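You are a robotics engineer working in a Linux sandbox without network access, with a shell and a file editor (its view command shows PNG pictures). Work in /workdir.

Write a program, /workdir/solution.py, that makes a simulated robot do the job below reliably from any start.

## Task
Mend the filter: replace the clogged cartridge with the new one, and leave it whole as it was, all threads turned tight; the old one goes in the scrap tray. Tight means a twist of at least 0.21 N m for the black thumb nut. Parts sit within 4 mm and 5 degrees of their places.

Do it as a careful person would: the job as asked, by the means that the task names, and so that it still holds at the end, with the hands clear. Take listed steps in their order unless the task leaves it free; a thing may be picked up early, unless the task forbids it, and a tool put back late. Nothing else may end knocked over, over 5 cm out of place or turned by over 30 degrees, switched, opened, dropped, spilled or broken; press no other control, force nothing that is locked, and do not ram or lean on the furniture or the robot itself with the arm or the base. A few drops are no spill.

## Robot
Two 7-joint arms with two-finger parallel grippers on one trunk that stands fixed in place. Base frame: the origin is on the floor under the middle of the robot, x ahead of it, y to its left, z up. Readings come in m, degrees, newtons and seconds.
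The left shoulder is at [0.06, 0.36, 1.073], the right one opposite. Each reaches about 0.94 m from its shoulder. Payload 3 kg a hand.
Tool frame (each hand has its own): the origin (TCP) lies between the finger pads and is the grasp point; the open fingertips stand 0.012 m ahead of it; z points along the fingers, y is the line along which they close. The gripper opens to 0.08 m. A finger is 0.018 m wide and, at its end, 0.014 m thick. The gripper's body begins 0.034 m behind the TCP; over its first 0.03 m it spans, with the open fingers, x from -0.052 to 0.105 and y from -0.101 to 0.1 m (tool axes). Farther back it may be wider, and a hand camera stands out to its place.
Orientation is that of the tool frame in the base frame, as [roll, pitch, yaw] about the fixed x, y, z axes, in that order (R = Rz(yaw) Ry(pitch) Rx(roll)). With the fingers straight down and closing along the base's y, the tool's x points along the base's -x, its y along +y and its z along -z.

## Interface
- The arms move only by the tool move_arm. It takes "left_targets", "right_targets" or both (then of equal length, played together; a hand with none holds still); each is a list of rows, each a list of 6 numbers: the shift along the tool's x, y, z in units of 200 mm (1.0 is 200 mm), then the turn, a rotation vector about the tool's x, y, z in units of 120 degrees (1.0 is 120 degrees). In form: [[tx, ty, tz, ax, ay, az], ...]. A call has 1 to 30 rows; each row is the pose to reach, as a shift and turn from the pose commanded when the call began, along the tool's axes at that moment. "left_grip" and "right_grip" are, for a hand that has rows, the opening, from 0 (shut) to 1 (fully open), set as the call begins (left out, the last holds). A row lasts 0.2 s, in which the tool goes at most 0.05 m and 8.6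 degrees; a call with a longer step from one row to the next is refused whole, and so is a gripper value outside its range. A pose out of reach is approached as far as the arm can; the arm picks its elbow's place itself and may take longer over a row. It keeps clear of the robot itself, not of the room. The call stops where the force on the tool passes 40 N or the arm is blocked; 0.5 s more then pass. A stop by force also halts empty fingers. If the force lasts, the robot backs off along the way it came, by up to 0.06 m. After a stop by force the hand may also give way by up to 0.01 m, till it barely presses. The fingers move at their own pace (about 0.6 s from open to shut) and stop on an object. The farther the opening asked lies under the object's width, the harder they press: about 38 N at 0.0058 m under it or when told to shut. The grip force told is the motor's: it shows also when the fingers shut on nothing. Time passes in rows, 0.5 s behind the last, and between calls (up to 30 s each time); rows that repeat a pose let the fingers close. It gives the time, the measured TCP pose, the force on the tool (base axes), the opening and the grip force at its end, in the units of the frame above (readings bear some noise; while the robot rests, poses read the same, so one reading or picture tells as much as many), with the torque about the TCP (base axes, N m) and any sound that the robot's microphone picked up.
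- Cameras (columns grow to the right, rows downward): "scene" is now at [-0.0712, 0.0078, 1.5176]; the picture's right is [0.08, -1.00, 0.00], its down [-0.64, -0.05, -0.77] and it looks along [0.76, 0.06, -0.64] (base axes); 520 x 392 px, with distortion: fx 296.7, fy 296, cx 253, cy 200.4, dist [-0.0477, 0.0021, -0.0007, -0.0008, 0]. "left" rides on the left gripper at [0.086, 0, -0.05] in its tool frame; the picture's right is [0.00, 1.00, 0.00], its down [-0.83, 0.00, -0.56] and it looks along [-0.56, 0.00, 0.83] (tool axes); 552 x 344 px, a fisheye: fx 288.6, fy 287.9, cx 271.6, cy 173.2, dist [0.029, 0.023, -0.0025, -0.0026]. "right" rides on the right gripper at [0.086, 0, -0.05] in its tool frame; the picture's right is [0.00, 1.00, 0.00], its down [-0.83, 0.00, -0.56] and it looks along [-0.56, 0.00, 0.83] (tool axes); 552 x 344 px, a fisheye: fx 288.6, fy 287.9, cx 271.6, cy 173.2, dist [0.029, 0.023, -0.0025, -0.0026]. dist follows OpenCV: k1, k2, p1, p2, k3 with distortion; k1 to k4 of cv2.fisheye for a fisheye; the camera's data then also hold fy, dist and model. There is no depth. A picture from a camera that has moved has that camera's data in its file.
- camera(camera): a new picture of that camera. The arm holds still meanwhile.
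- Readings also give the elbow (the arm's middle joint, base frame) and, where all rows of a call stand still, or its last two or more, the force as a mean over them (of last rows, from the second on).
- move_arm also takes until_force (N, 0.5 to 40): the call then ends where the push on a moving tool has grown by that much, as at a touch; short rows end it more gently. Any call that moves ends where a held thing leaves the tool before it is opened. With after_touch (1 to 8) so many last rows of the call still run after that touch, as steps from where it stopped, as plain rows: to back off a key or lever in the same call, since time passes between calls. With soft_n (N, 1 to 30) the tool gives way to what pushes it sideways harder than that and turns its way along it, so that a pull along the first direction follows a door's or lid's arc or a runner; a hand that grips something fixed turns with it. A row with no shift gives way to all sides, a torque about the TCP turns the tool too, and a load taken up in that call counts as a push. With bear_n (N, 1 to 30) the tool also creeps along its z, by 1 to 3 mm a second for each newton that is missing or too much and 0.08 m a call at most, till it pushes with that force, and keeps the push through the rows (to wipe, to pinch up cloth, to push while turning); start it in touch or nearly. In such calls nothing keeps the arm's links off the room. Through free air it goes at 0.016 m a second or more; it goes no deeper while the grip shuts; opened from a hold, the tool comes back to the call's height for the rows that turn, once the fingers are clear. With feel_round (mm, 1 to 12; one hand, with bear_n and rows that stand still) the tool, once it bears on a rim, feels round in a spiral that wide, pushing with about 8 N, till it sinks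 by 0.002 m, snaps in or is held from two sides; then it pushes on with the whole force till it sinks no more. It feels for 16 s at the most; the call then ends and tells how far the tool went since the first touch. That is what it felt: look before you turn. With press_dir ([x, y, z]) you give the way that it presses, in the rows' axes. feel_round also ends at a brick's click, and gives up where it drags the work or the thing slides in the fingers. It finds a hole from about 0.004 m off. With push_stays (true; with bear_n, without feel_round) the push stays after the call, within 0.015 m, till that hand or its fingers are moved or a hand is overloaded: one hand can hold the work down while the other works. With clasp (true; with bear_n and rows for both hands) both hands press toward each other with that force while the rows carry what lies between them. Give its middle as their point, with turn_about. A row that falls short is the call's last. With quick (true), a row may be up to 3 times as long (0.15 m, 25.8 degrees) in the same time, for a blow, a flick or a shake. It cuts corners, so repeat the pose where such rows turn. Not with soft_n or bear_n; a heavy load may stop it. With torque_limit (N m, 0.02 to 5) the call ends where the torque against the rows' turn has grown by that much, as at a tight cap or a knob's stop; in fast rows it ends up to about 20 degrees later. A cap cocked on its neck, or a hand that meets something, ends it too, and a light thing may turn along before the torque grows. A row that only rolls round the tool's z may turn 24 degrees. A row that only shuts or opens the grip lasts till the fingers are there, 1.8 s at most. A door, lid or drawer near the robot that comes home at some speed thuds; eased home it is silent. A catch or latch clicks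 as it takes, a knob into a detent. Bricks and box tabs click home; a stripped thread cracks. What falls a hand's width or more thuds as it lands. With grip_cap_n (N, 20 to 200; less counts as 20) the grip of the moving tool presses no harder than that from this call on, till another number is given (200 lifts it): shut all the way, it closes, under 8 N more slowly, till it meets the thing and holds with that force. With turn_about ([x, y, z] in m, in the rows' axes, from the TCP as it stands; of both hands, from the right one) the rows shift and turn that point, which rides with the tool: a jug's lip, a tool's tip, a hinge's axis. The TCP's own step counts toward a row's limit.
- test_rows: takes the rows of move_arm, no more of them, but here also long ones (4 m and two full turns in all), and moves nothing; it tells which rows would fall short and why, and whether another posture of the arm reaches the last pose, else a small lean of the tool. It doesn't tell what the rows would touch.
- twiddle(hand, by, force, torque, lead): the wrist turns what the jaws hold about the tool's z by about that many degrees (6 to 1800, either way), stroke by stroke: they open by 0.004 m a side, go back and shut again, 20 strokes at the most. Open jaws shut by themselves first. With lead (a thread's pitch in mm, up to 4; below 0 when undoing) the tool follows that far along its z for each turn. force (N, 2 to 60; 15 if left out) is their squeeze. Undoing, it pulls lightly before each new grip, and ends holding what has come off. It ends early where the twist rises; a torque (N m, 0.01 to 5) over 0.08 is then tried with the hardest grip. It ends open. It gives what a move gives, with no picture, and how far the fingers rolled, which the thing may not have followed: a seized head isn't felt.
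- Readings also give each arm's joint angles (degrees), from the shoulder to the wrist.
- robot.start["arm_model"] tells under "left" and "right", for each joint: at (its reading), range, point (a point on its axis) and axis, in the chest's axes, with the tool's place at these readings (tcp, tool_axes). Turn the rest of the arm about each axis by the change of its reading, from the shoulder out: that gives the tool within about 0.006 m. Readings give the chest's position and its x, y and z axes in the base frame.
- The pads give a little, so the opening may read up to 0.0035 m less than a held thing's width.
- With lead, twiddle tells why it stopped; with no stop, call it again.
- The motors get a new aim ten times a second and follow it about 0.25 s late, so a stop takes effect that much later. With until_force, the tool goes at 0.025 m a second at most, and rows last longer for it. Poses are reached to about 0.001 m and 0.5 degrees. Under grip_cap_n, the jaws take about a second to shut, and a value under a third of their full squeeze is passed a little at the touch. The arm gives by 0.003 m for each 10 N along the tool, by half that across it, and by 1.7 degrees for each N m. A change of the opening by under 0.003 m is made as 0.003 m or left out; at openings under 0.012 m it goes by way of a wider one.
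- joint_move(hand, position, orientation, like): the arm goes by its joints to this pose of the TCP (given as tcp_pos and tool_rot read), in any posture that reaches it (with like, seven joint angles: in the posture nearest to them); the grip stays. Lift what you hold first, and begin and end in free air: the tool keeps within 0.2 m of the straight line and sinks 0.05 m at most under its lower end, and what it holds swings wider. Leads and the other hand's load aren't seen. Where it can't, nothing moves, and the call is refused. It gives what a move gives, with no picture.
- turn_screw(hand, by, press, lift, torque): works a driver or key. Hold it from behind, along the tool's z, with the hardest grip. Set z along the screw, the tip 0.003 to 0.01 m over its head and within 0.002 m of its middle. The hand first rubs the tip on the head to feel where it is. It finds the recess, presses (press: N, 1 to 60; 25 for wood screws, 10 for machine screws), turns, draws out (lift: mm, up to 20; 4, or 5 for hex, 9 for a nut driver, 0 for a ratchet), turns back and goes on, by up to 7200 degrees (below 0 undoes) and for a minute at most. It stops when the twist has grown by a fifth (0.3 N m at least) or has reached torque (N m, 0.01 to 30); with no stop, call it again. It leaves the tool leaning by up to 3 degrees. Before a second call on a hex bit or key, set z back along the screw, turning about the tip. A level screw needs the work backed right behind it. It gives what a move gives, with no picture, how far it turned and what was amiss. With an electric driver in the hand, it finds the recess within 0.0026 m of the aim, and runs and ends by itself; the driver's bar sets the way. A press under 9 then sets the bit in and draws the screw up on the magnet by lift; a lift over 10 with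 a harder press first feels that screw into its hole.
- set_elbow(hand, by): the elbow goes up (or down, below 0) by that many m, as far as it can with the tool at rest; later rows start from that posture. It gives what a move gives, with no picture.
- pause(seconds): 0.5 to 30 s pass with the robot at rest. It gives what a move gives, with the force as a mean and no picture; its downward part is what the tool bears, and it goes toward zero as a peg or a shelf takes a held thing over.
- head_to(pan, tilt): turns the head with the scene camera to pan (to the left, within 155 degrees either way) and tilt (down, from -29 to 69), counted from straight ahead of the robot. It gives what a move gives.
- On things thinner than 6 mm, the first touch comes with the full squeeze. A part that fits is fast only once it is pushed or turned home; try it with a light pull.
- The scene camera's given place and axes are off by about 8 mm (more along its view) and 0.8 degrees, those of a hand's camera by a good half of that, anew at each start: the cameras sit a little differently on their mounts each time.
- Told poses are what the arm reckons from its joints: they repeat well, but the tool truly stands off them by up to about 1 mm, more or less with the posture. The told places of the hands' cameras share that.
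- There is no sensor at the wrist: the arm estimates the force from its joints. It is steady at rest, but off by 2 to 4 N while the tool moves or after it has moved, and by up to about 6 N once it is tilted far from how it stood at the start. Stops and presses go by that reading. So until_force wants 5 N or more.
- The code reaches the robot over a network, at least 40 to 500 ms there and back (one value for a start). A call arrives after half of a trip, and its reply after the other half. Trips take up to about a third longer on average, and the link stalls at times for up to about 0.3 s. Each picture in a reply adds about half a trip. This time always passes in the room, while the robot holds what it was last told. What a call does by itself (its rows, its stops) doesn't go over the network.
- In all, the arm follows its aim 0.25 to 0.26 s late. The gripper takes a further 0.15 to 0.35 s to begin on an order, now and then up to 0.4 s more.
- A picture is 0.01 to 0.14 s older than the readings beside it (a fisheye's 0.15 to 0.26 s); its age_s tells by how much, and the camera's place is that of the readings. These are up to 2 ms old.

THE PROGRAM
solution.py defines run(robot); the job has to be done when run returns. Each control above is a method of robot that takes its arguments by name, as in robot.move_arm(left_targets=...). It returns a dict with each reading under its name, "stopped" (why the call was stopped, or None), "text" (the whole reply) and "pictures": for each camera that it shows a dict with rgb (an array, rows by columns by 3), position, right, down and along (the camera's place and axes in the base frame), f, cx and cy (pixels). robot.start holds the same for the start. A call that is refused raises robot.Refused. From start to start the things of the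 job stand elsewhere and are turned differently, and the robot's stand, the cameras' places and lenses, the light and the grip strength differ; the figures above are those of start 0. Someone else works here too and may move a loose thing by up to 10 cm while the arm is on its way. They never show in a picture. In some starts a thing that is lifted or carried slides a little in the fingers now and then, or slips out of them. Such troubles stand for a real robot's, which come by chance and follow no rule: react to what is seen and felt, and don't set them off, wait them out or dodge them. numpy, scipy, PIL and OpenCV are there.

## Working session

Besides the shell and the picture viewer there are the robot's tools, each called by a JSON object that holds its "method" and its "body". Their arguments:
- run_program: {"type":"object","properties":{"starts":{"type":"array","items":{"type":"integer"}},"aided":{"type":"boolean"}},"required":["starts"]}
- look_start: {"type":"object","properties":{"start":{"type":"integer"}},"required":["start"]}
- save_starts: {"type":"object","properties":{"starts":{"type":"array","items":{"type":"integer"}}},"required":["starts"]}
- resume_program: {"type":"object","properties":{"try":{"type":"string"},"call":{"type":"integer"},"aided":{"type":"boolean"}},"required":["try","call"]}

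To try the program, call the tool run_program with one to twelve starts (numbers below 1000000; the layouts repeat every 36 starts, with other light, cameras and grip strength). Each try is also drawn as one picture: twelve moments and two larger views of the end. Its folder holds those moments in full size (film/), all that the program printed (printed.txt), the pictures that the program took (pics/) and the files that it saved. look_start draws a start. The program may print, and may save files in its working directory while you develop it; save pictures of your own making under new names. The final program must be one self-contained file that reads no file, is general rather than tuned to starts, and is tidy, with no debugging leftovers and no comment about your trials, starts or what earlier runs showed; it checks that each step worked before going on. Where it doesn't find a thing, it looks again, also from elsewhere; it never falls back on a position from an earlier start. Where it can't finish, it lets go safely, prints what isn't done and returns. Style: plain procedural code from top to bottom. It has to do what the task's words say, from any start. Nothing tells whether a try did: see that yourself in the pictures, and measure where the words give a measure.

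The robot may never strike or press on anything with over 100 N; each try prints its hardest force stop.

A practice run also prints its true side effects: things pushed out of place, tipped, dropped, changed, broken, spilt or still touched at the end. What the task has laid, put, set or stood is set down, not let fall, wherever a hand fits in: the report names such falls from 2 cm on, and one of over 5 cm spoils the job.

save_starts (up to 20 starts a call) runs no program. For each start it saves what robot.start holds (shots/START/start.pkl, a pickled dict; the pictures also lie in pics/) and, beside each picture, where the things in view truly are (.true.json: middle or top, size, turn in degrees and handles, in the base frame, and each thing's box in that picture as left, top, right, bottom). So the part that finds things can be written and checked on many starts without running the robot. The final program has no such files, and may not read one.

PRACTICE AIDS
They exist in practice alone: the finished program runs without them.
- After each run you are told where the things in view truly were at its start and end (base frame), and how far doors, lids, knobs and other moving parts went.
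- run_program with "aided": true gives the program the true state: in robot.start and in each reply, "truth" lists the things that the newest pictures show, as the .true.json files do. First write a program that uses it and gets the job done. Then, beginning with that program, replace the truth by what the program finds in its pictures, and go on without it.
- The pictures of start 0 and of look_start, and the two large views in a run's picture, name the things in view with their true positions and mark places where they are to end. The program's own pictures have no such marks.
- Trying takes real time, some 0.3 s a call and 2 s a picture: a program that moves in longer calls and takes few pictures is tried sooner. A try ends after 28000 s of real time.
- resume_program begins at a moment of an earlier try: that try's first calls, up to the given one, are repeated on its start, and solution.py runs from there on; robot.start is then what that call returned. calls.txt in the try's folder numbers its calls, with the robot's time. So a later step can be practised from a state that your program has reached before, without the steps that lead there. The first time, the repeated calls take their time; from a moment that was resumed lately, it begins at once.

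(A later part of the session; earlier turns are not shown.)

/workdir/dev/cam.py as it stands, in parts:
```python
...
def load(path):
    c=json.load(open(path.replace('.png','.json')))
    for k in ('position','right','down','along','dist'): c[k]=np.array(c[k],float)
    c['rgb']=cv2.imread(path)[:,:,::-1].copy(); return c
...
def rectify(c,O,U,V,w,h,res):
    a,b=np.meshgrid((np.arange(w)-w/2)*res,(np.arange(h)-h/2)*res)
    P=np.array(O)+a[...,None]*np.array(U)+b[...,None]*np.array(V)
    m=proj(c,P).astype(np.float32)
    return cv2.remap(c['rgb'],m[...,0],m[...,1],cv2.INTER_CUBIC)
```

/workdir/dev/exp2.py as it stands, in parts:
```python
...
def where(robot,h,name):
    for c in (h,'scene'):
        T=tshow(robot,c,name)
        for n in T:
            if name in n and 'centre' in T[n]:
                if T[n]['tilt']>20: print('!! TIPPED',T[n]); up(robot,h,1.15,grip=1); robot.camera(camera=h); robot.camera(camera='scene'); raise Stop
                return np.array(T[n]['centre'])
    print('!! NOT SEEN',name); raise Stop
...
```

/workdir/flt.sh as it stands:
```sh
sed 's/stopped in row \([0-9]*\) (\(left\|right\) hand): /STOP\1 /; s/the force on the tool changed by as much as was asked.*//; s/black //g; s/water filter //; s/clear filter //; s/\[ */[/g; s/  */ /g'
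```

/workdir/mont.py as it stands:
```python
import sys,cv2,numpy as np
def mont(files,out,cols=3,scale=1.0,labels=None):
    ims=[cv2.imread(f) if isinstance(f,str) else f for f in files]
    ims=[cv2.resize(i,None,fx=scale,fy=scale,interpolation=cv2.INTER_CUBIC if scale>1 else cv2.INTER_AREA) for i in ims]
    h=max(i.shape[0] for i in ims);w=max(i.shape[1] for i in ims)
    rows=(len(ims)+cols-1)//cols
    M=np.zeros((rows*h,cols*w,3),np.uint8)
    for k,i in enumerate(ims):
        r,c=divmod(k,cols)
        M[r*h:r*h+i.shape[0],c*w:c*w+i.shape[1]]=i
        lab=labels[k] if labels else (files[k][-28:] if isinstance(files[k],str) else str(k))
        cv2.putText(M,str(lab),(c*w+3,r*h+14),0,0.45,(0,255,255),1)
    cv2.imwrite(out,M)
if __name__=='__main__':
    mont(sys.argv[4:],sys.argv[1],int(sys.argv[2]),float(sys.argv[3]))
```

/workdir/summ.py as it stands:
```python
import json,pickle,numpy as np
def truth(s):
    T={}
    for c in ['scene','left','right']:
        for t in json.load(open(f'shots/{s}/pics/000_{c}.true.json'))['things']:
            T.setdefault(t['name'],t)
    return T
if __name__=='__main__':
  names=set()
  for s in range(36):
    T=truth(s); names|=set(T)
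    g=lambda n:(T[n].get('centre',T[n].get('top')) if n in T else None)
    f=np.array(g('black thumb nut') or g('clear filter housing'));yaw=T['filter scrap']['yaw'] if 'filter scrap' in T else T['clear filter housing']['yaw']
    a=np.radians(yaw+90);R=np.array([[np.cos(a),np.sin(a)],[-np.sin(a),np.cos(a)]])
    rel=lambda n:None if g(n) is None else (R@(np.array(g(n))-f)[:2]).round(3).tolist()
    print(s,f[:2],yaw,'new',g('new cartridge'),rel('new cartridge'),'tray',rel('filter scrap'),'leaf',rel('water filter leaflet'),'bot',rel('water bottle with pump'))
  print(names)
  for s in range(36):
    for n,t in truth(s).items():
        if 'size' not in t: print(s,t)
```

```bash
cd /workdir && for s in 007_start9; do echo == $s; grep -E -A4 "^(over housing|on housing|on new)" runs/$s/printed.txt | grep -v "^     " | sed 's/F \[.*\] gap [0-9.]* [0-9.]*//; s/stopped in.*//; s/  */ /g' | cut -c1-150; done; grep -h "short" runs/*/printed.txt | cut -c1-250 | head; cat > t.py <<'E'
import sys; sys.path.insert(0,'dev')
import numpy as np,cv2
from cam import *
from mont import mont
ims=[]
for f,z in [('116_left',.94),('137_right',.94),('146_right',.94),('180_left',.94)]:
    C=load(f'runs/008_start5/pics/{f}.png')
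    i=rectify(C,[.716+.03,.05+.02,z],[0,-1,0],[-1,0,0],440,360,.0005)[:,:,::-1].copy()
    for k in range(-10,12,2):
        x=int(220+(.02-k/100)/.0005); y=int(180+(.03-k/100)/.0005)
        cv2.line(i,(x,0),(x,360),(0,255,0) if k==0 else (0,120,0),1); cv2.line(i,(0,y),(440,y),(0,255,0) if k==0 else (0,120,0),1)
    ims.append(i)
mont(ims,'m1.png',4)
E
python3 t.py
```

```text
== 007_start9
over housing t 99.5 [0.7635, 0.0977, 1.0599] [213.1 56.7] q [ 16 42 16 82 -58 2 -134] W [ 0.63 -0.07 1.12] E [ 0.31 -0.26 1.26] 
 at t 103.7 [0.7635, 0.0977, 0.9677] [213.1 56.8] q [ 30 50 -6 77 -66 -9 -114] W [ 0.65 -0.08 1.05] E [ 0.32 -0.22 1.21] 
 gripped t 105.8 [0.7632, 0.0983, 0.9679] [213.2 56.8] q [ 30 50 -6 77 -66 -9 -114] W [ 0.65 -0.07 1.05] E [ 0.32 -0.22 1.21] 
--
on new t 200.4 [0.7664, 0.0997, 1.0448] [213.3 57.1] q [ 16 44 15 80 -62 1 -130] W [ 0.63 -0.07 1.11] E [ 0.32 -0.26 1.25] 
 tip t 201.8 [0.7659, 0.0999, 1.0381] [213.3 57. ] q [ 17 44 14 80 -63 0 -129] W [ 0.63 -0.07 1.1 ] E [ 0.32 -0.26 1.24] 
 felt t 214.5 [0.7656, 0.0999, 0.9584] [213.4 57.1] q [ 31 52 -8 74 -70 -10 -110] W [ 0.65 -0.07 1.05] E [ 0.32 -0.22 1.2 ] 
--
over housing t 277.0 [0.8225, -0.1009, 1.0606] [199. 56.8] q [ 32 49 -35 59 -123 -27 -38] W [ 0.71 -0.2 1.23] E [ 0.32 -0.25 1.23] 
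 at t 281.3 [0.8238, -0.1017, 0.9437] [199. 56.5] q [ 13 49 0 70 -132 -7 -51] W [ 0.71 -0.21 1.1 ] E [ 0.34 -0.29 1.22] 
 gripped t 283.1 [0.8239, -0.1009, 0.9434] [198.9 56.6] q [ 13 49 0 70 -132 -7 -51] W [ 0.71 -0.21 1.1 ] E [ 0.34 -0.29 1.22] 
--
on housing t 290.3 [0.7637, 0.0978, 1.0971] [213.3 57.1] q [ 7 42 30 81 -64 8 -135] W [ 0.62 -0.07 1.16] E [ 0.32 -0.29 1.26] 
 tip t 291.6 [0.7632, 0.0986, 1.0819] [212.9 57.1] q [ 9 42 27 81 -66 7 -131] W [ 0.63 -0.07 1.15] E [ 0.32 -0.28 1.26] 
 seat t 296.9 [0.7624, 0.0989, 0.9673] [212.9 56.8] q [ 21 51 7 74 -86 -3 -103] W [ 0.65 -0.07 1.06] E [ 0.33 -0.24 1.21] 
```

View /workdir/m1.png

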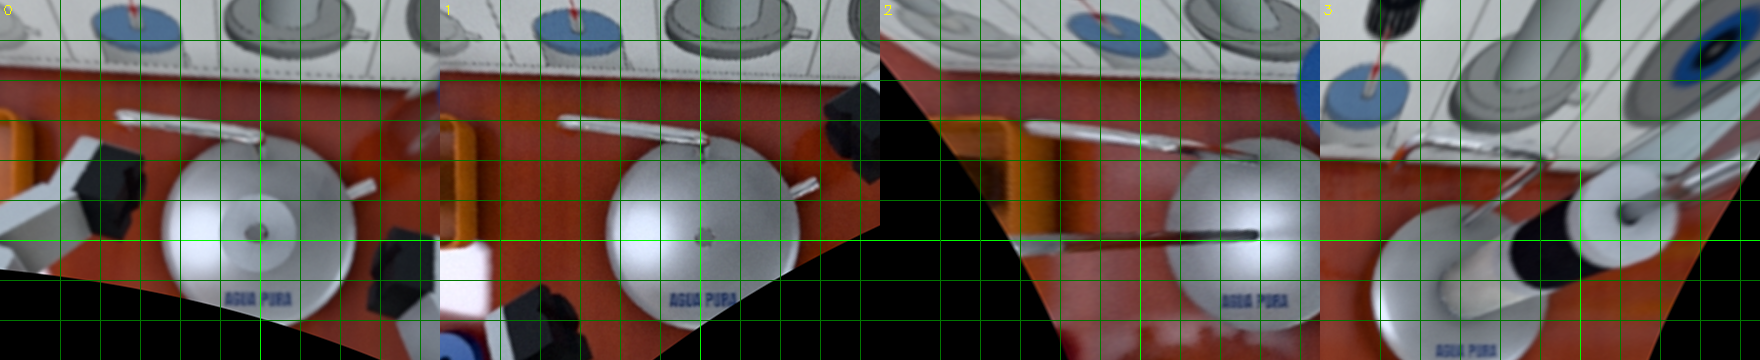

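```bash
cd /workdir && cat > dev/vis.py <<'E'
import cv2
import numpy as np
from scipy.optimize import least_squares
from scipy.spatial.transform import Rotation

TABLE = 0.85
UP = np.array([0.0, 0.0, 1.0])
AROUND = np.array([[np.cos(a), np.sin(a), 0.0] for a in np.radians(np.arange(0, 360, 4))])


def placed(picture, mount):
    axes = np.array([picture["right"], picture["down"], picture["along"]]).T
    return dict(picture, eye=picture["position"] + axes @ mount[:3],
                axes=axes @ Rotation.from_rotvec(mount[3:]).as_matrix())


def develop(picture, mount):
    rgb = picture["rgb"].astype(np.float32)
    high, low = rgb.max(2), rgb.min(2)
    greys = rgb[(low > 0.7 * high) & (low > 60) & (high < 250)]
    cast = np.median(greys / greys.mean(1, keepdims=True), axis=0) if len(greys) > 500 else np.ones(3)
    return dict(placed(picture, mount), image=(rgb / cast).astype(np.float32))


def project(view, points):
    x, y, z = np.moveaxis((points - view["eye"]) @ view["axes"], -1, 0)
    k = view["dist"]
    if view["model"] == "fisheye":
        r = np.hypot(x, y) + 1e-9
        t = np.arctan2(r, z)
        scale = t * (1 + k[0] * t**2 + k[1] * t**4 + k[2] * t**6 + k[3] * t**8) / r
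        u, v = x * scale, y * scale
    else:
        x, y = x / np.maximum(z, 1e-3), y / np.maximum(z, 1e-3)
        r2 = np.minimum(x * x + y * y, 4)
        scale = 1 + k[0] * r2 + k[1] * r2**2 + k[4] * r2**3
        u = x * scale + 2 * k[2] * x * y + k[3] * (r2 + 2 * x * x)
        v = y * scale + 2 * k[3] * x * y + k[2] * (r2 + 2 * y * y)
    return np.stack([view["cx"] + view["f"] * u, view["cy"] + view["fy"] * v], -1)


def sample(view, points):
    pixels = np.clip(project(view, points), -10, 5000).astype(np.float32)
    return cv2.remap(view["image"], pixels, None, cv2.INTER_LINEAR, borderValue=(np.nan,) * 3)


def tinted(colours, tint):
    r, g, b = np.moveaxis(colours, -1, 0)
    high, low = colours.max(-1), colours.min(-1)
    if tint == "blue":
        return (b > 1.6 * r) & (b > 1.3 * g) & (b > 45)
    if tint == "white":
        return (low > 0.72 * high) & (low > 55)
    if tint == "black":
        return high < 48
    hue = (g - b) / np.maximum(r - b, 1)
    if tint == "orange":
        return (hue > 0.37) & (hue < 0.58) & (b < 0.45 * r) & (r > 60)
    return (hue < 0.37) & (g < 0.75 * r) & (b < 0.75 * r) & (r > 35)


def trace(view, top, radius, band, tint, reach):
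    rim = top + radius * AROUND
    rim[((view["eye"] - rim) * AROUND).sum(1) > 0, 2] -= band
    step = 0.5 * np.linalg.norm(top - view["eye"]) / view["f"]
    count = int(reach / step) + 8
    offsets = step * np.arange(-count, count + 1)
    colours = sample(view, rim[:, None] + offsets[:, None] * AROUND[:, None])
    inside = tinted(colours, tint)
    change = np.linalg.norm(colours[:, 7:-3] - colours[:, 3:-7], axis=2)
    change = np.where(inside[:, :-10] & ~inside[:, 10:] & np.isfinite(colours[:, 10:, 0]), change, 0)
    peak = np.clip(change.argmax(1), 1, change.shape[1] - 2)
    before, at, after = (change[np.arange(len(rim)), peak + k] for k in (-1, 0, 1))
    good = (before > 0) & (after > 0) & (at > 12) & (at >= np.maximum(before, after))
    shift = offsets[peak + 5] + 0.5 * step * (before - after) / np.minimum(before - 2 * at + after, -1e-6)
    points = (rim + shift[:, None] * AROUND)[good]
    return (points - view["eye"]) @ view["axes"], points[:, 2] - top[2]


def misfit(view, edges, top, radius):
    rays = edges[0] @ view["axes"].T
    points = view["eye"] + rays * ((top[2] + edges[1] - view["eye"][2]) / rays[:, 2])[:, None]
    pixel = np.linalg.norm(top - view["eye"]) / view["f"]
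    return (np.linalg.norm((points - top)[:, :2], axis=1) - radius) / pixel


def fit(view, top, radius, band, tint, reach=0.006, free=False):
    top = np.array(top, float)
    for span in (reach, reach / 2, 0.001):
        edges = trace(view, top, radius, band, tint, span)
        if len(edges[1]) < 12:
            return top, 0.0, edges
        move = np.eye(3)[:3 if free else 2]
        for scale in (2.0, 0.5):
            top = top + least_squares(lambda d: misfit(view, edges, top + d @ move, radius), np.zeros(len(move)),
                                      loss="cauchy", f_scale=scale, x_scale=0.001).x @ move
    return top, np.sum(np.abs(misfit(view, edges, top, radius)) < 1.2) / len(AROUND), edges
E
cat > t.py <<'E'
import sys,glob; sys.path.insert(0,'dev')
from vis import *
from cam import load
from summ import truth
np.set_printoptions(precision=2,suppress=True,linewidth=160)
for s in [5,6,8,17]:
  F=np.array(truth(s)['clear filter housing']['centre'])
  for h in ['left','right']:
    V=[]
    for f in sorted(glob.glob(f'runs/008_start{s}/pics/*_{h}.png')):
        v=develop(load(f),np.zeros(6))
        if v['eye'][2]<1.0 or np.linalg.norm((v['eye']-F)[:2])>0.3: continue
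        top,q,e=fit(v,[F[0],F[1],0.869],0.066,0,'white',0.012,free=True)
        if q>0.35: V.append((f[-13:-4],v,e,q))
    def res(x,split=False):
        top=np.array([x[6],x[7],x[8]]); R=[misfit(placed(v,x[:6]),e,top,x[9]) for _,v,e,_ in V]
        return R if split else np.concatenate(R+[x[:3]/0.004*2,x[3:6]/0.008*2])
    x=least_squares(res,[0]*6+[F[0],F[1],.869,.066],loss='cauchy',f_scale=.7,x_scale=.001).x
    print(s,h,len(V),'mount',x[:3]*1000,np.degrees(x[3:6]),'dF',(x[6:8]-F[:2])*1000,'z,r',x[8:].round(4)*1000)
    if s==5:
      for n,v,e,q in V:
        top,q,e=fit(placed(v,x[:6]),x[6:9],x[9],0,'white',0.004)
        print('   ',n,((v['eye']-x[6:9])*100).round(),round(q,2),(top-x[6:9])[:2]*1000)
E
python3 t.py
```

```text
5 left 33 mount [ 1.8  -1.58 -5.77] [-0.5   0.04 -0.24] dF [ 0.31 -0.77] z,r [867.7  65.8]
    /005_left [-9. -0. 23.] 0.73 [ 0.27 -0.15]
    /041_left [-4. -8. 20.] 0.6 [-0.06  0.01]
    /043_left [-4. -8. 22.] 0.61 [0.02 0.03]
    /045_left [-20.  10.  22.] 0.8 [ 0.05 -0.49]
    /079_left [ 0. -0. 29.] 0.7 [0.17 0.17]
    /082_left [ 0.  0. 21.] 0.52 [-0.03  0.43]
    /086_left [ 0. -0. 26.] 0.39 [-0.01 -0.49]
    /088_left [-9. 18. 26.] 0.82 [-0.04  0.12]
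    /098_left [ 0. -0. 29.] 0.69 [ 0.01 -1.5 ]
    /101_left [ 0. -0. 19.] 0.44 [ 0.05 -0.06]
    /104_left [ 0. -0. 29.] 0.28 [ 0.32 -0.51]
    /107_left [-9. 26. 28.] 0.84 [ 0.55 -0.34]
    /116_left [ 0. -0. 29.] 0.71 [0.23 1.33]
    /120_left [ 0.  0. 15.] 0.39 [-0.09 -0.02]
    /123_left [ 0. -0. 29.] 0.3 [ 0.06 -0.12]
    /124_left [ 0. -0. 29.] 0.32 [ 0.01 -0.1 ]
    /126_left [ 4. 21. 29.] 0.47 [ 0.38 -0.21]
    /161_left [-9. 26. 23.] 0.84 [-0.36 -0.01]
    /168_left [-8. 26. 29.] 0.82 [ 0.31 -0.12]
    /172_left [ 0. -0. 26.] 0.38 [0.16 0.4 ]
    /177_left [ 0. -0. 19.] 0.44 [-0.21 -0.01]
    /180_left [-9. 18. 23.] 0.81 [-0.23  0.68]
    /187_left [-9. 18. 26.] 0.82 [ 0.18 -1.08]
    /194_left [ 0. -0. 25.] 0.4 [0.02 0.14]
    /198_left [ 0.  0. 21.] 0.53 [-0.11  0.07]
    /227_left [-20.  10.  14.] 0.61 [-0.6   0.67]
    /233_left [-20.  10.  21.] 0.82 [-0.08 -0.69]
    /242_left [-2. -8. 20.] 0.59 [-0.03  0.25]
    /244_left [-2. -8. 19.] 0.58 [-0.09  0.15]
    /246_left [ 6. -6. 19.] 0.61 [0.04 0.06]
    /259_left [ 8. -2. 18.] 0.74 [ 0.04 -0.16]
    /262_left [-1.  9. 18.] 0.76 [ 0.14 -0.03]
    /264_left [-1.  9. 24.] 0.7 [0.   0.11]
5 right 6 mount [-0.51  1.92 -0.28] [-0.28 -0.21  0.7 ] dF [-1.1  -1.39] z,r [863.4  65.5]
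    058_right [ 0.  0. 30.] 0.71 [ 0.01 -0.  ]
    137_right [ 1.  0. 30.] 0.67 [-0.18  0.06]
    139_right [  1. -22.  24.] 0.9 [-0.1  0.2]
    146_right [  1. -22.  30.] 0.79 [ 0.06 -0.15]
    157_right [ 0.  0. 15.] 0.38 [ 0.02 -0.04]
    203_right [  7. -11.  30.] 0.38 [0.29 0.02]
6 left 28 mount [ 4.32 -3.19 -4.62] [-0.19  0.24 -0.55] dF [-0.57  0.06] z,r [867.6  65.7]
6 right 8 mount [-2.74  3.48 -0.12] [ 0.04 -0.06  0.  ] dF [-1.03  1.79] z,r [867.4  65.6]
8 left 16 mount [ 5.47 -3.93 -0.44] [ 0.04 -0.31 -0.13] dF [ 3.08 -1.65] z,r [866.5  66.1]
8 right 17 mount [ 4.13 -4.26 -5.16] [ 0.31  0.05 -0.09] dF [ 0.47 -0.01] z,r [868.5  65.9]
17 left 21 mount [13.72 -0.41  0.04] [-0.82  0.46  0.57] dF [-4.58 -9.48] z,r [869.9  65. ]
17 right 17 mount [ 2.91  1.85 -0.66] [-0.04  0.09 -0.36] dF [ 0.47 -0.29] z,r [866.8  65.7]
```

```bash
cd /workdir && grep -h "twiddle(" runs/00[3-7]*/solution.py | sort | uniq -c | cut -c1-200; grep -h -B3 -A3 "come off" runs/00[3-6]*/printed.txt | bash flt.sh | cut -c1-200 | head -30; for s in 4 6 8 10 11 16 17; do grep -A1 "^nut on" runs/008_start$s/printed.txt | bash flt.sh| cut -c1-130; grep -A3 "^turn" runs/008_start$s/printed.txt | grep nut | tail -3| head -1 | cut -c1-100; done
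```

```text
      1         r=note(robot.twiddle(hand=h,by=-1800,force=20,torque=0.6,lead=-1.25)); show(h)
      1         r=note(robot.twiddle(hand=h,by=-1800,force=20,torque=0.6,lead=-2)); show(h)
      3         r=note(robot.twiddle(hand=h,by=720,force=20,torque=0.3,lead=1.25)); show(h); print(r['text'].split('head pan')[1])
      1     r=note(robot.twiddle(hand=h,by=-360,force=20,torque=0.6,lead=-1.25)); show(h)
 t 144.1 [0.7151, -0.0506, 1.0052] [231. 0.] F [-0.2, 1.3, -1.6] gap 0.0484 0.1 q [-2 42 39 76 -26 71 -193] W [0.65 -0.11 1.21] E [0.32 -0.32 1.27] 
 t 190.8 [0.7158, -0.0505, 1.0118] [230.7 0.3] F [0.2, -0.3, -1.8] gap 0.0315 17.6 q [-2 41 39 76 -26 72 -193] W [0.65 -0.11 1.22] E [0.32 -0.32 1.27] it has come off its thread and is still held
, tilt: [2.1, 37.2]
fingers rolled: -540.0
strokes: 4
stopped: it has come off its thread and is still held
 [('thumb nut', [0.716, -0.05, 1.006], -40.0, 0), ('base', [0.716, -0.05, 0.925], -90.0, 0)]
 [('thumb nut', [0.716, -0.05, 1.006], -40.0, 0)]
 t 192.8 [0.7158, -0.0504, 1.0505] [230.7 0.3] F [1.2, 0.3, -1.0] gap 0.0313 30.1 q [-1 40 40 72 -25 76 -194] W [0.65 -0.1 1.26] E [0.31 -0.31 1.27] 
nut on t 337.7 [0.7165, -0.0498, 1.0119] [223. 0.3] F [-1.6, -0.3, -1.9] gap 0.0309 38.4 q [-6 44 46 75 -31 73 -183] W [0.65 -0.11
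 [('thumb nut', [0.715, -0.05, 1.009], 51.0, 0)]
     [('black thumb nut', [0.714, -0.05, 1.009], 45.0, 0), ('water filter base', [0.716, -0.05, 0.92
nut on t 353.3 [0.766, 0.0497, 1.0068] [77.1 -0.2] F [-1.3, 0.2, 3.3] gap 0.0307 40.0 q [22 49 2 54 -2 78 102] W [0.69 0.09 1.21] 
 [('thumb nut', [0.766, 0.05, 1.001], 66.0, 0)]
     [('black thumb nut', [0.766, 0.05, 1.035], 61.0, 1)]
nut on t 364.0 [0.716, -0.0505, 1.0068] [2.233e+02 1.000e-01] F [-0.6, -0.7, -0.8] gap 0.0312 41.0 q [-6 44 45 76 -31 73 -183] W [
 [('thumb nut', [0.716, -0.05, 1.001], 43.0, 0)]
     [('black thumb nut', [0.716, -0.049, 1.034], 40.0, 1)]
nut on t 352.1 [0.7164, -0.0499, 1.0076] [2.236e+02 -1.000e-01] F [0.5, -0.2, 1.1] gap 0.0312 38.9 q [-5 44 45 75 -31 73 -183] W [
 [('thumb nut', [0.716, -0.05, 1.001], 45.0, 0)]
     [('black thumb nut', [0.715, -0.05, 1.009], 42.0, 0), ('water filter base', [0.716, -0.05, 0.92
nut on t 353.9 [0.7157, 0.099, 1.0078] [78.1 -0.1] F [1.2, -2.3, 0.4] gap 0.0304 41.4 q [18 31 4 83 -3 65 101] W [0.64 0.13 1.21] 
 [('thumb nut', [0.716, 0.1, 1.001], 32.0, 0)]
     [('black thumb nut', [0.715, 0.099, 1.034], 42.0, 0)]
nut on t 304.2 [0.7167, -0.05, 1.0125] [223.2 0.4] F [0.0, -0.5, -0.4] gap 0.0313 36.9 q [-6 44 46 75 -31 73 -183] W [0.65 -0.11 1
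 [('thumb nut', [0.715, -0.05, 1.008], 44.0, 0)]
     [('black thumb nut', [0.715, -0.05, 1.009], 42.0, 1), ('water filter base', [0.716, -0.05, 0.92
nut on t 302.1 [0.7166, -0.0498, 1.0066] [2.233e+02 2.000e-01] F [-0.8, 1.0, -0.4] gap 0.0312 33.8 q [-6 44 45 75 -31 73 -183] W [
 [('thumb nut', [0.716, -0.05, 1.001], 44.0, 0)]
     [('black thumb nut', [0.715, -0.05, 1.033], 40.0, 0)]
```

```bash
cd /workdir && for s in 4 10 16; do echo == $s; sed -n '/^nut on/,$p' runs/008_start$s/printed.txt | bash flt.sh | grep -v "^, tilt\|^fingers\|^strokes\|^!!" | sed 's/ q \[.*E \[[^]]*\]//' | cut -c1-170; done
```

```text
== 4
nut on t 337.7 [0.7165, -0.0498, 1.0119] [223. 0.3] F [-1.6, -0.3, -1.9] gap 0.0309 38.4 STOP1 
 [('thumb nut', [0.715, -0.05, 1.009], 51.0, 0)]
turn 288 t 341.4 [0.7158, -0.0501, 1.0115] [-64.1 0.3] F [-2.5, 3.0, -0.6] gap 0.0309 37.4 
[-0.28, -0.34, 0.01]
 [('thumb nut', [0.716, -0.051, 1.006], 124.0, 0)]
turn 572 t 346.9 [0.7167, -0.0501, 1.0115] [2.037e+02 2.000e-01] F [-3.7, 2.4, 0.4] gap 0.0309 37.4 STOP4 the torque grew by the amount asked; the commanded pose is now t
[-0.25, -0.45, -0.12]
 t 390.6 [0.7159, -0.0502, 1.0085] [23.1 -0.8] F [-2.8, -0.4, -0.8] gap 0.0482 0.2 
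 [('thumb nut', [0.716, -0.05, 0.998], 106.0, 0), ('base', [0.716, -0.05, 0.925], -90.0, 0)]
 t 444.9 [0.7162, -0.0506, 1.0067] [22.8 -0.7] F [-2.2, 0.1, -1.2] gap 0.048 0.1 
 [('thumb nut', [0.716, -0.05, 0.996], 104.0, 0), ('base', [0.716, -0.05, 0.925], -90.0, 0)]
 [('new cartridge', [0.716, -0.05, 0.9], 170.0, 0), ('housing', [0.717, -0.05, 0.929], -91.0, 0), ('thumb nut', [0.716, -0.05, 0.996], 104.0, 0), ('clogged cartridge', [0
== 10
nut on t 352.1 [0.7164, -0.0499, 1.0076] [2.236e+02 -1.000e-01] F [0.5, -0.2, 1.1] gap 0.0312 38.9 STOP1 
 [('thumb nut', [0.716, -0.05, 1.001], 45.0, 0)]
turn 288 t 355.1 [0.716, -0.0512, 1.007] [91.3 -0.1] F [0.7, -0.1, 1.4] gap 0.0312 39.2 STOP9 the torque grew by the amount asked; the commanded pose is now the measured 
[0.22, -0.01, 0.15]
 [('thumb nut', [0.716, -0.05, 1.0], -87.0, 0)]
 t 408.3 [0.7158, -0.0502, 1.0037] [89.7 0. ] F [0.2, -0.6, 1.5] gap 0.0484 0.0 
stops so far: 8, the hardest at 40 N
 [('thumb nut', [0.716, -0.05, 0.998], -89.0, 0), ('base', [0.716, -0.05, 0.925], -90.0, 0)]
 t 462.4 [0.7158, -0.0505, 1.0006] [89.1 -0.7] F [-0.3, -1.6, 0.5] gap 0.0484 0.0 
stops so far: 8, the hardest at 40 N
 [('thumb nut', [0.716, -0.05, 0.995], -88.0, 0), ('base', [0.716, -0.05, 0.925], -90.0, 0)]
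 [('new cartridge', [0.717, -0.05, 0.9], -45.0, 0), ('housing', [0.717, -0.051, 0.929], -89.0, 0), ('thumb nut', [0.716, -0.05, 0.995], -88.0, 0), ('clogged cartridge', [
== 16
nut on t 304.2 [0.7167, -0.05, 1.0125] [223.2 0.4] F [0.0, -0.5, -0.4] gap 0.0313 36.9 STOP1 
 [('thumb nut', [0.715, -0.05, 1.008], 44.0, 0)]
turn 288 t 307.8 [0.7158, -0.05, 1.0124] [-64.3 0.2] F [0.7, -1.1, -0.3] gap 0.0313 37.0 
[0.17, 0.09, 0.03]
 [('thumb nut', [0.716, -0.051, 1.006], 117.0, 0)]
turn 573 t 315.4 [0.7161, -0.0504, 1.0111] [-65.7 -0. ] F [-0.2, -0.4, 0.2] gap 0.0302 36.4 
[0.07, 0.09, -0.02]
turn 857 t 322.9 [0.7162, -0.0505, 1.0098] [-65.3 -0.1] F [0.3, -0.4, 0.4] gap 0.0311 37.1 
[0.03, 0.01, -0.12]
turn 1143 t 328.1 [0.7164, -0.0507, 1.0104] [213. 0.] F [-0.1, -0.4, 1.0] gap 0.0302 37.1 STOP2 the torque grew by the amount asked; the commanded pose is now the measure
[0.03, 0.01, -0.04]
 t 371.0 [0.7161, -0.0512, 1.0073] [32.6 -0.2] F [0.7, -0.9, 0.3] gap 0.0477 0.0 
 [('thumb nut', [0.716, -0.05, 0.996], -102.0, 0), ('base', [0.716, -0.05, 0.925], -90.0, 0)]
 t 424.5 [0.7163, -0.0508, 1.0047] [32.8 -0.3] F [0.3, -0.3, 0.1] gap 0.0477 0.2 
 [('thumb nut', [0.716, -0.05, 0.994], -102.0, 0), ('base', [0.716, -0.05, 0.925], -90.0, 0)]
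 [('new cartridge', [0.715, -0.05, 0.9], -150.0, 0), ('housing', [0.716, -0.05, 0.929], -90.0, 0), ('thumb nut', [0.716, -0.05, 0.994], -102.0, 0), ('clogged cartridge', 
```

```bash
cd /workdir && python3 - <<'E'
s=open('dev/vis.py').read()
s=s.replace("        return high < 48\n","        return (high < 75) & (high - low < 20)\n")
s+='''

def grid(centre, z, half, cell):
    steps = cell * np.arange(-round(half / cell), round(half / cell) + 1)
    x, y = np.meshgrid(centre[0] + steps, centre[1] + steps, indexing="ij")
    return np.stack([x, y, np.full_like(x, z)], -1)


def ring(values, inner, outer, cell):
    count = int(outer / cell) + 1
    distance = cell * np.hypot(*np.mgrid[-count:count + 1, -count:count + 1])
    kernel = ((distance >= inner) & (distance <= outer)).astype(np.float32)
    return cv2.filter2D(np.nan_to_num(values.astype(np.float32)), -1, kernel / kernel.sum())


def best(score, points):
    index = np.unravel_index(score.argmax(), score.shape)
    return points[index], score[index]


def spot_filter(views):
    cell, score = 0.004, 0
    low, high = grid((0.7, 0), RIM, 0.6, cell), grid((0.7, 0), 0.984, 0.6, cell)
    for view in views:
        foot, lid = sample(view, low), tinted(sample(view, high), "blue")
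        foot = ring(tinted(foot, "white"), 0.035, 0.058, cell) * ring(tinted(foot, "wood"), 0.075, 0.095, cell)
        lid = ring(lid, 0.016, 0.026, cell) * (1 - ring(lid, 0.036, 0.046, cell))
        score = score + foot * cv2.dilate(lid, np.ones((5, 5)))
    return best(score, high)
RIM=0.8675
'''
open('dev/vis.py','w').write(s)
E
cat > t.py <<'E'
import sys,glob,pickle,time; sys.path.insert(0,'dev')
from vis import *
from summ import truth
from mont import mont
np.set_printoptions(precision=1,suppress=True,linewidth=160)
ims=[]
for s in range(36):
    F=np.array(truth(s)['clear filter housing']['centre'])
    P=pickle.load(open(f'shots/{s}/start.pkl','rb'))['pictures']
    V=[develop(P[c],np.zeros(6)) for c in ('left','right','scene')]
    t=time.time(); p,q=spot_filter(V); t=time.time()-t
    print(s,(p-F)[:2]*1000,round(q,2),[(round(float(spot_filter([v])[1]),2),int(np.linalg.norm((spot_filter([v])[0]-F)[:2])*1000)) for v in V],round(t,2))
    if s%3==0:
        G=grid(F,.85,.5,.004); i=np.zeros(G.shape,np.uint8)
        for v in V[:2]:
            c=sample(v,G); i[...,2]+=tinted(c,'wood').astype(np.uint8)*120; i[...,1]+=tinted(c,'orange').astype(np.uint8)*120; i[...,0]+=tinted(c,'blue').astype(np.uint8)*120
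        ims.append(i[::-1,::-1].copy())
mont(ims,'m1.png',6)
E
python3 t.py
```

```text
0 [-6. -4.] 1.18 [(0.44, 7), (0.55, 18), (0.54, 14)] 0.31
1 [-8.  2.] 1.21 [(0.56, 7), (0.54, 4), (0.62, 28)] 0.21
2 [-6.  6.] 1.59 [(0.58, 14), (0.56, 6), (0.59, 11)] 0.21
3 [-8.  4.] 1.33 [(0.52, 8), (0.56, 11), (0.55, 20)] 0.21
4 [0. 2.] 1.39 [(0.51, 4), (0.48, 13), (0.58, 13)] 0.23
5 [-8. -2.] 1.7 [(0.55, 12), (0.61, 8), (0.6, 4)] 0.21
6 [-14.  -2.] 1.46 [(0.52, 6), (0.48, 10), (0.61, 22)] 0.22
7 [-8. 10.] 1.54 [(0.6, 17), (0.5, 13), (0.6, 18)] 0.29
8 [-4. -2.] 1.7 [(0.59, 4), (0.56, 9), (0.61, 7)] 0.28
9 [-2.  4.] 1.42 [(0.41, 13), (0.57, 4), (0.59, 15)] 0.22
10 [-8.  2.] 1.63 [(0.53, 13), (0.59, 13), (0.6, 6)] 0.21
11 [-8.  4.] 1.5 [(0.46, 11), (0.52, 8), (0.58, 8)] 0.22
12 [-12.   2.] 1.61 [(0.58, 12), (0.5, 13), (0.59, 10)] 0.22
13 [0. 4.] 1.65 [(0.58, 8), (0.57, 0), (0.62, 16)] 0.22
14 [-6.  2.] 1.18 [(0.17, 245), (0.5, 6), (0.61, 2)] 0.24
15 [ 2. -6.] 1.62 [(0.55, 14), (0.58, 8), (0.62, 18)] 0.23
16 [0. 2.] 1.47 [(0.63, 7), (0.63, 10), (0.63, 32)] 0.21
17 [-8. -6.] 1.14 [(0.57, 7), (0.52, 12), (0.59, 48)] 0.22
18 [-4.  2.] 1.48 [(0.54, 10), (0.53, 17), (0.53, 7)] 0.22
19 [4. 0.] 1.68 [(0.57, 5), (0.58, 8), (0.62, 16)] 0.23
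20 [-6. -2.] 1.73 [(0.59, 17), (0.62, 10), (0.59, 6)] 0.21
21 [ 0. -2.] 1.3 [(0.48, 13), (0.56, 10), (0.54, 13)] 0.22
22 [-6.  0.] 1.58 [(0.53, 2), (0.52, 10), (0.59, 12)] 0.25
23 [ 0. -2.] 1.68 [(0.55, 10), (0.56, 4), (0.61, 4)] 0.24
24 [ 2. -4.] 1.37 [(0.54, 4), (0.4, 8), (0.53, 15)] 0.23
25 [ 0. -8.] 1.71 [(0.53, 8), (0.57, 12), (0.64, 12)] 0.22
26 [4. 2.] 1.6 [(0.58, 2), (0.55, 10), (0.57, 16)] 0.23
27 [0. 6.] 1.5 [(0.54, 12), (0.56, 5), (0.61, 20)] 0.23
28 [-16.   2.] 1.33 [(0.57, 8), (0.58, 4), (0.62, 28)] 0.25
29 [ 6. 18.] 1.11 [(0.14, 419), (0.54, 18), (0.58, 18)] 0.22
30 [ -4. -10.] 1.63 [(0.54, 12), (0.52, 10), (0.59, 13)] 0.22
31 [-6.  6.] 1.56 [(0.59, 11), (0.55, 6), (0.61, 20)] 0.23
32 [ 4. -2.] 1.65 [(0.59, 7), (0.6, 2), (0.59, 20)] 0.32
33 [0. 2.] 1.65 [(0.61, 7), (0.58, 12), (0.61, 10)] 0.29
34 [-4. -2.] 1.64 [(0.55, 12), (0.55, 10), (0.6, 4)] 0.24
35 [-8. -8.] 1.72 [(0.61, 16), (0.55, 8), (0.61, 21)] 0.22
```

View /workdir/m1.png

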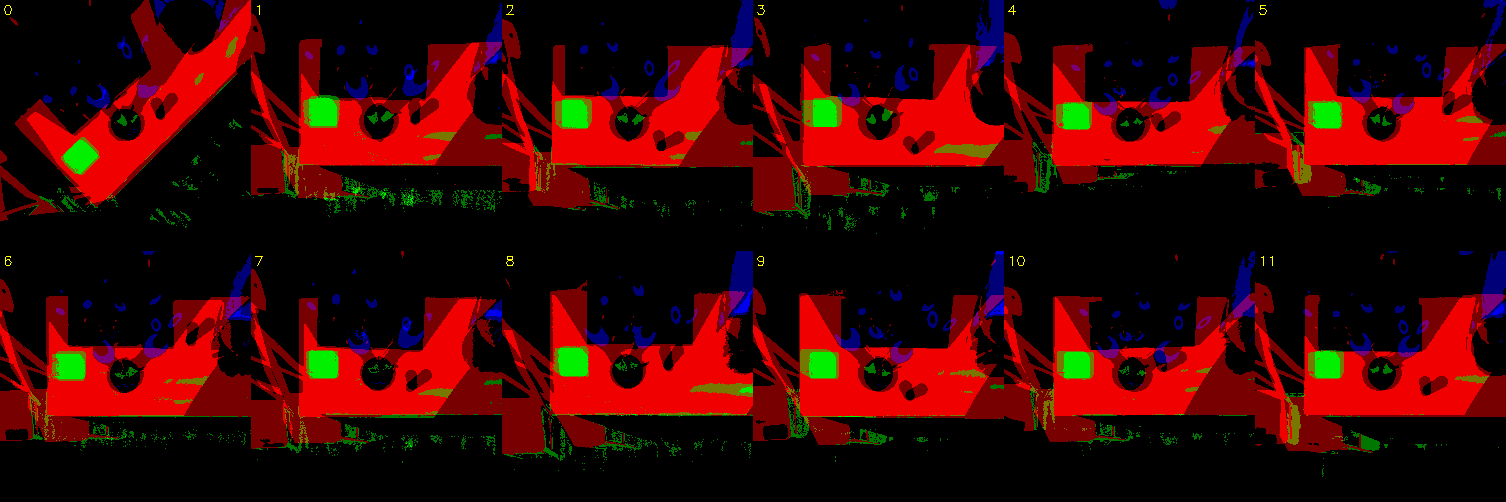

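```bash
cd /workdir && cat > t.py <<'E'
import sys,glob,pickle,time; sys.path.insert(0,'dev')
from vis import *
from summ import truth
from cam import load
from mont import mont
np.set_printoptions(precision=2,suppress=True,linewidth=160)
ims=[];A=[];B=[]
fs=[(s,f'shots/{s}/pics/000_right.png') for s in range(1,36)]+[(s,f) for s in (5,6,11,17) for f in glob.glob(f'runs/008_start{s}/pics/*_right.png')[::3]]
for s,f in fs:
    F=np.array(truth(s)['clear filter housing']['centre'])
    v=develop(load(f),np.zeros(6))
    G=grid(F+[0.03,-.33,0],.85,.25,.002); c=sample(v,G)
    d=np.linalg.norm((G-F-[.12,-.47,0])[...,:2],axis=2); x=G[...,0]-F[0]
    ok=np.isfinite(c[...,0])
    if 'shots' in f:
      A.append(c[ok&(d<0.115)&(d>0.07)&(G[...,1]-F[1]>-.47)]); B.append(c[ok&(d>0.16)&(d<.2)&(x>-.13)&(x<0.0)])
    if len(ims)<6 and s%6==1 or 'runs' in f and len(ims)<12 and ok.mean()>.7:
        i=np.nan_to_num(c).clip(0,255).astype(np.uint8)[...,::-1].copy(); i[abs(d-.135)<.001]=(0,255,0); ims.append(i[::-1,::-1].copy())
for n,c in (('bottle',A),('table',B)):
    c=np.concatenate(c); r,g,b=c.T; p=[1,5,25,50,75,95,99]
    print(n,'r',np.percentile(r,p),'g/r',np.percentile(g/r,p),'b/r',np.percentile(b/r,p),'(g-b)/r',np.percentile((g-b)/r,p))
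mont(ims,'m1.png',6)
E
python3 t.py
```

```text
bottle r [29.65 33.53 38.75 43.21 48.43 62.51 68.01] g/r [0.24 0.32 0.5  0.65 0.77 0.92 1.  ] b/r [0.26 0.4  0.68 0.89 1.04 1.22 1.36] (g-b)/r [-0.48 -0.39 -0.29 -0.22 -0.15 -0.04  0.04]
table r [ 73.73  78.42  88.1   93.92 101.67 122.3  131.43] g/r [0.27 0.29 0.33 0.37 0.41 0.46 0.49] b/r [0.   0.02 0.05 0.12 0.23 0.35 0.4 ] (g-b)/r [0.05 0.08 0.15 0.24 0.28 0.36 0.4 ]
```

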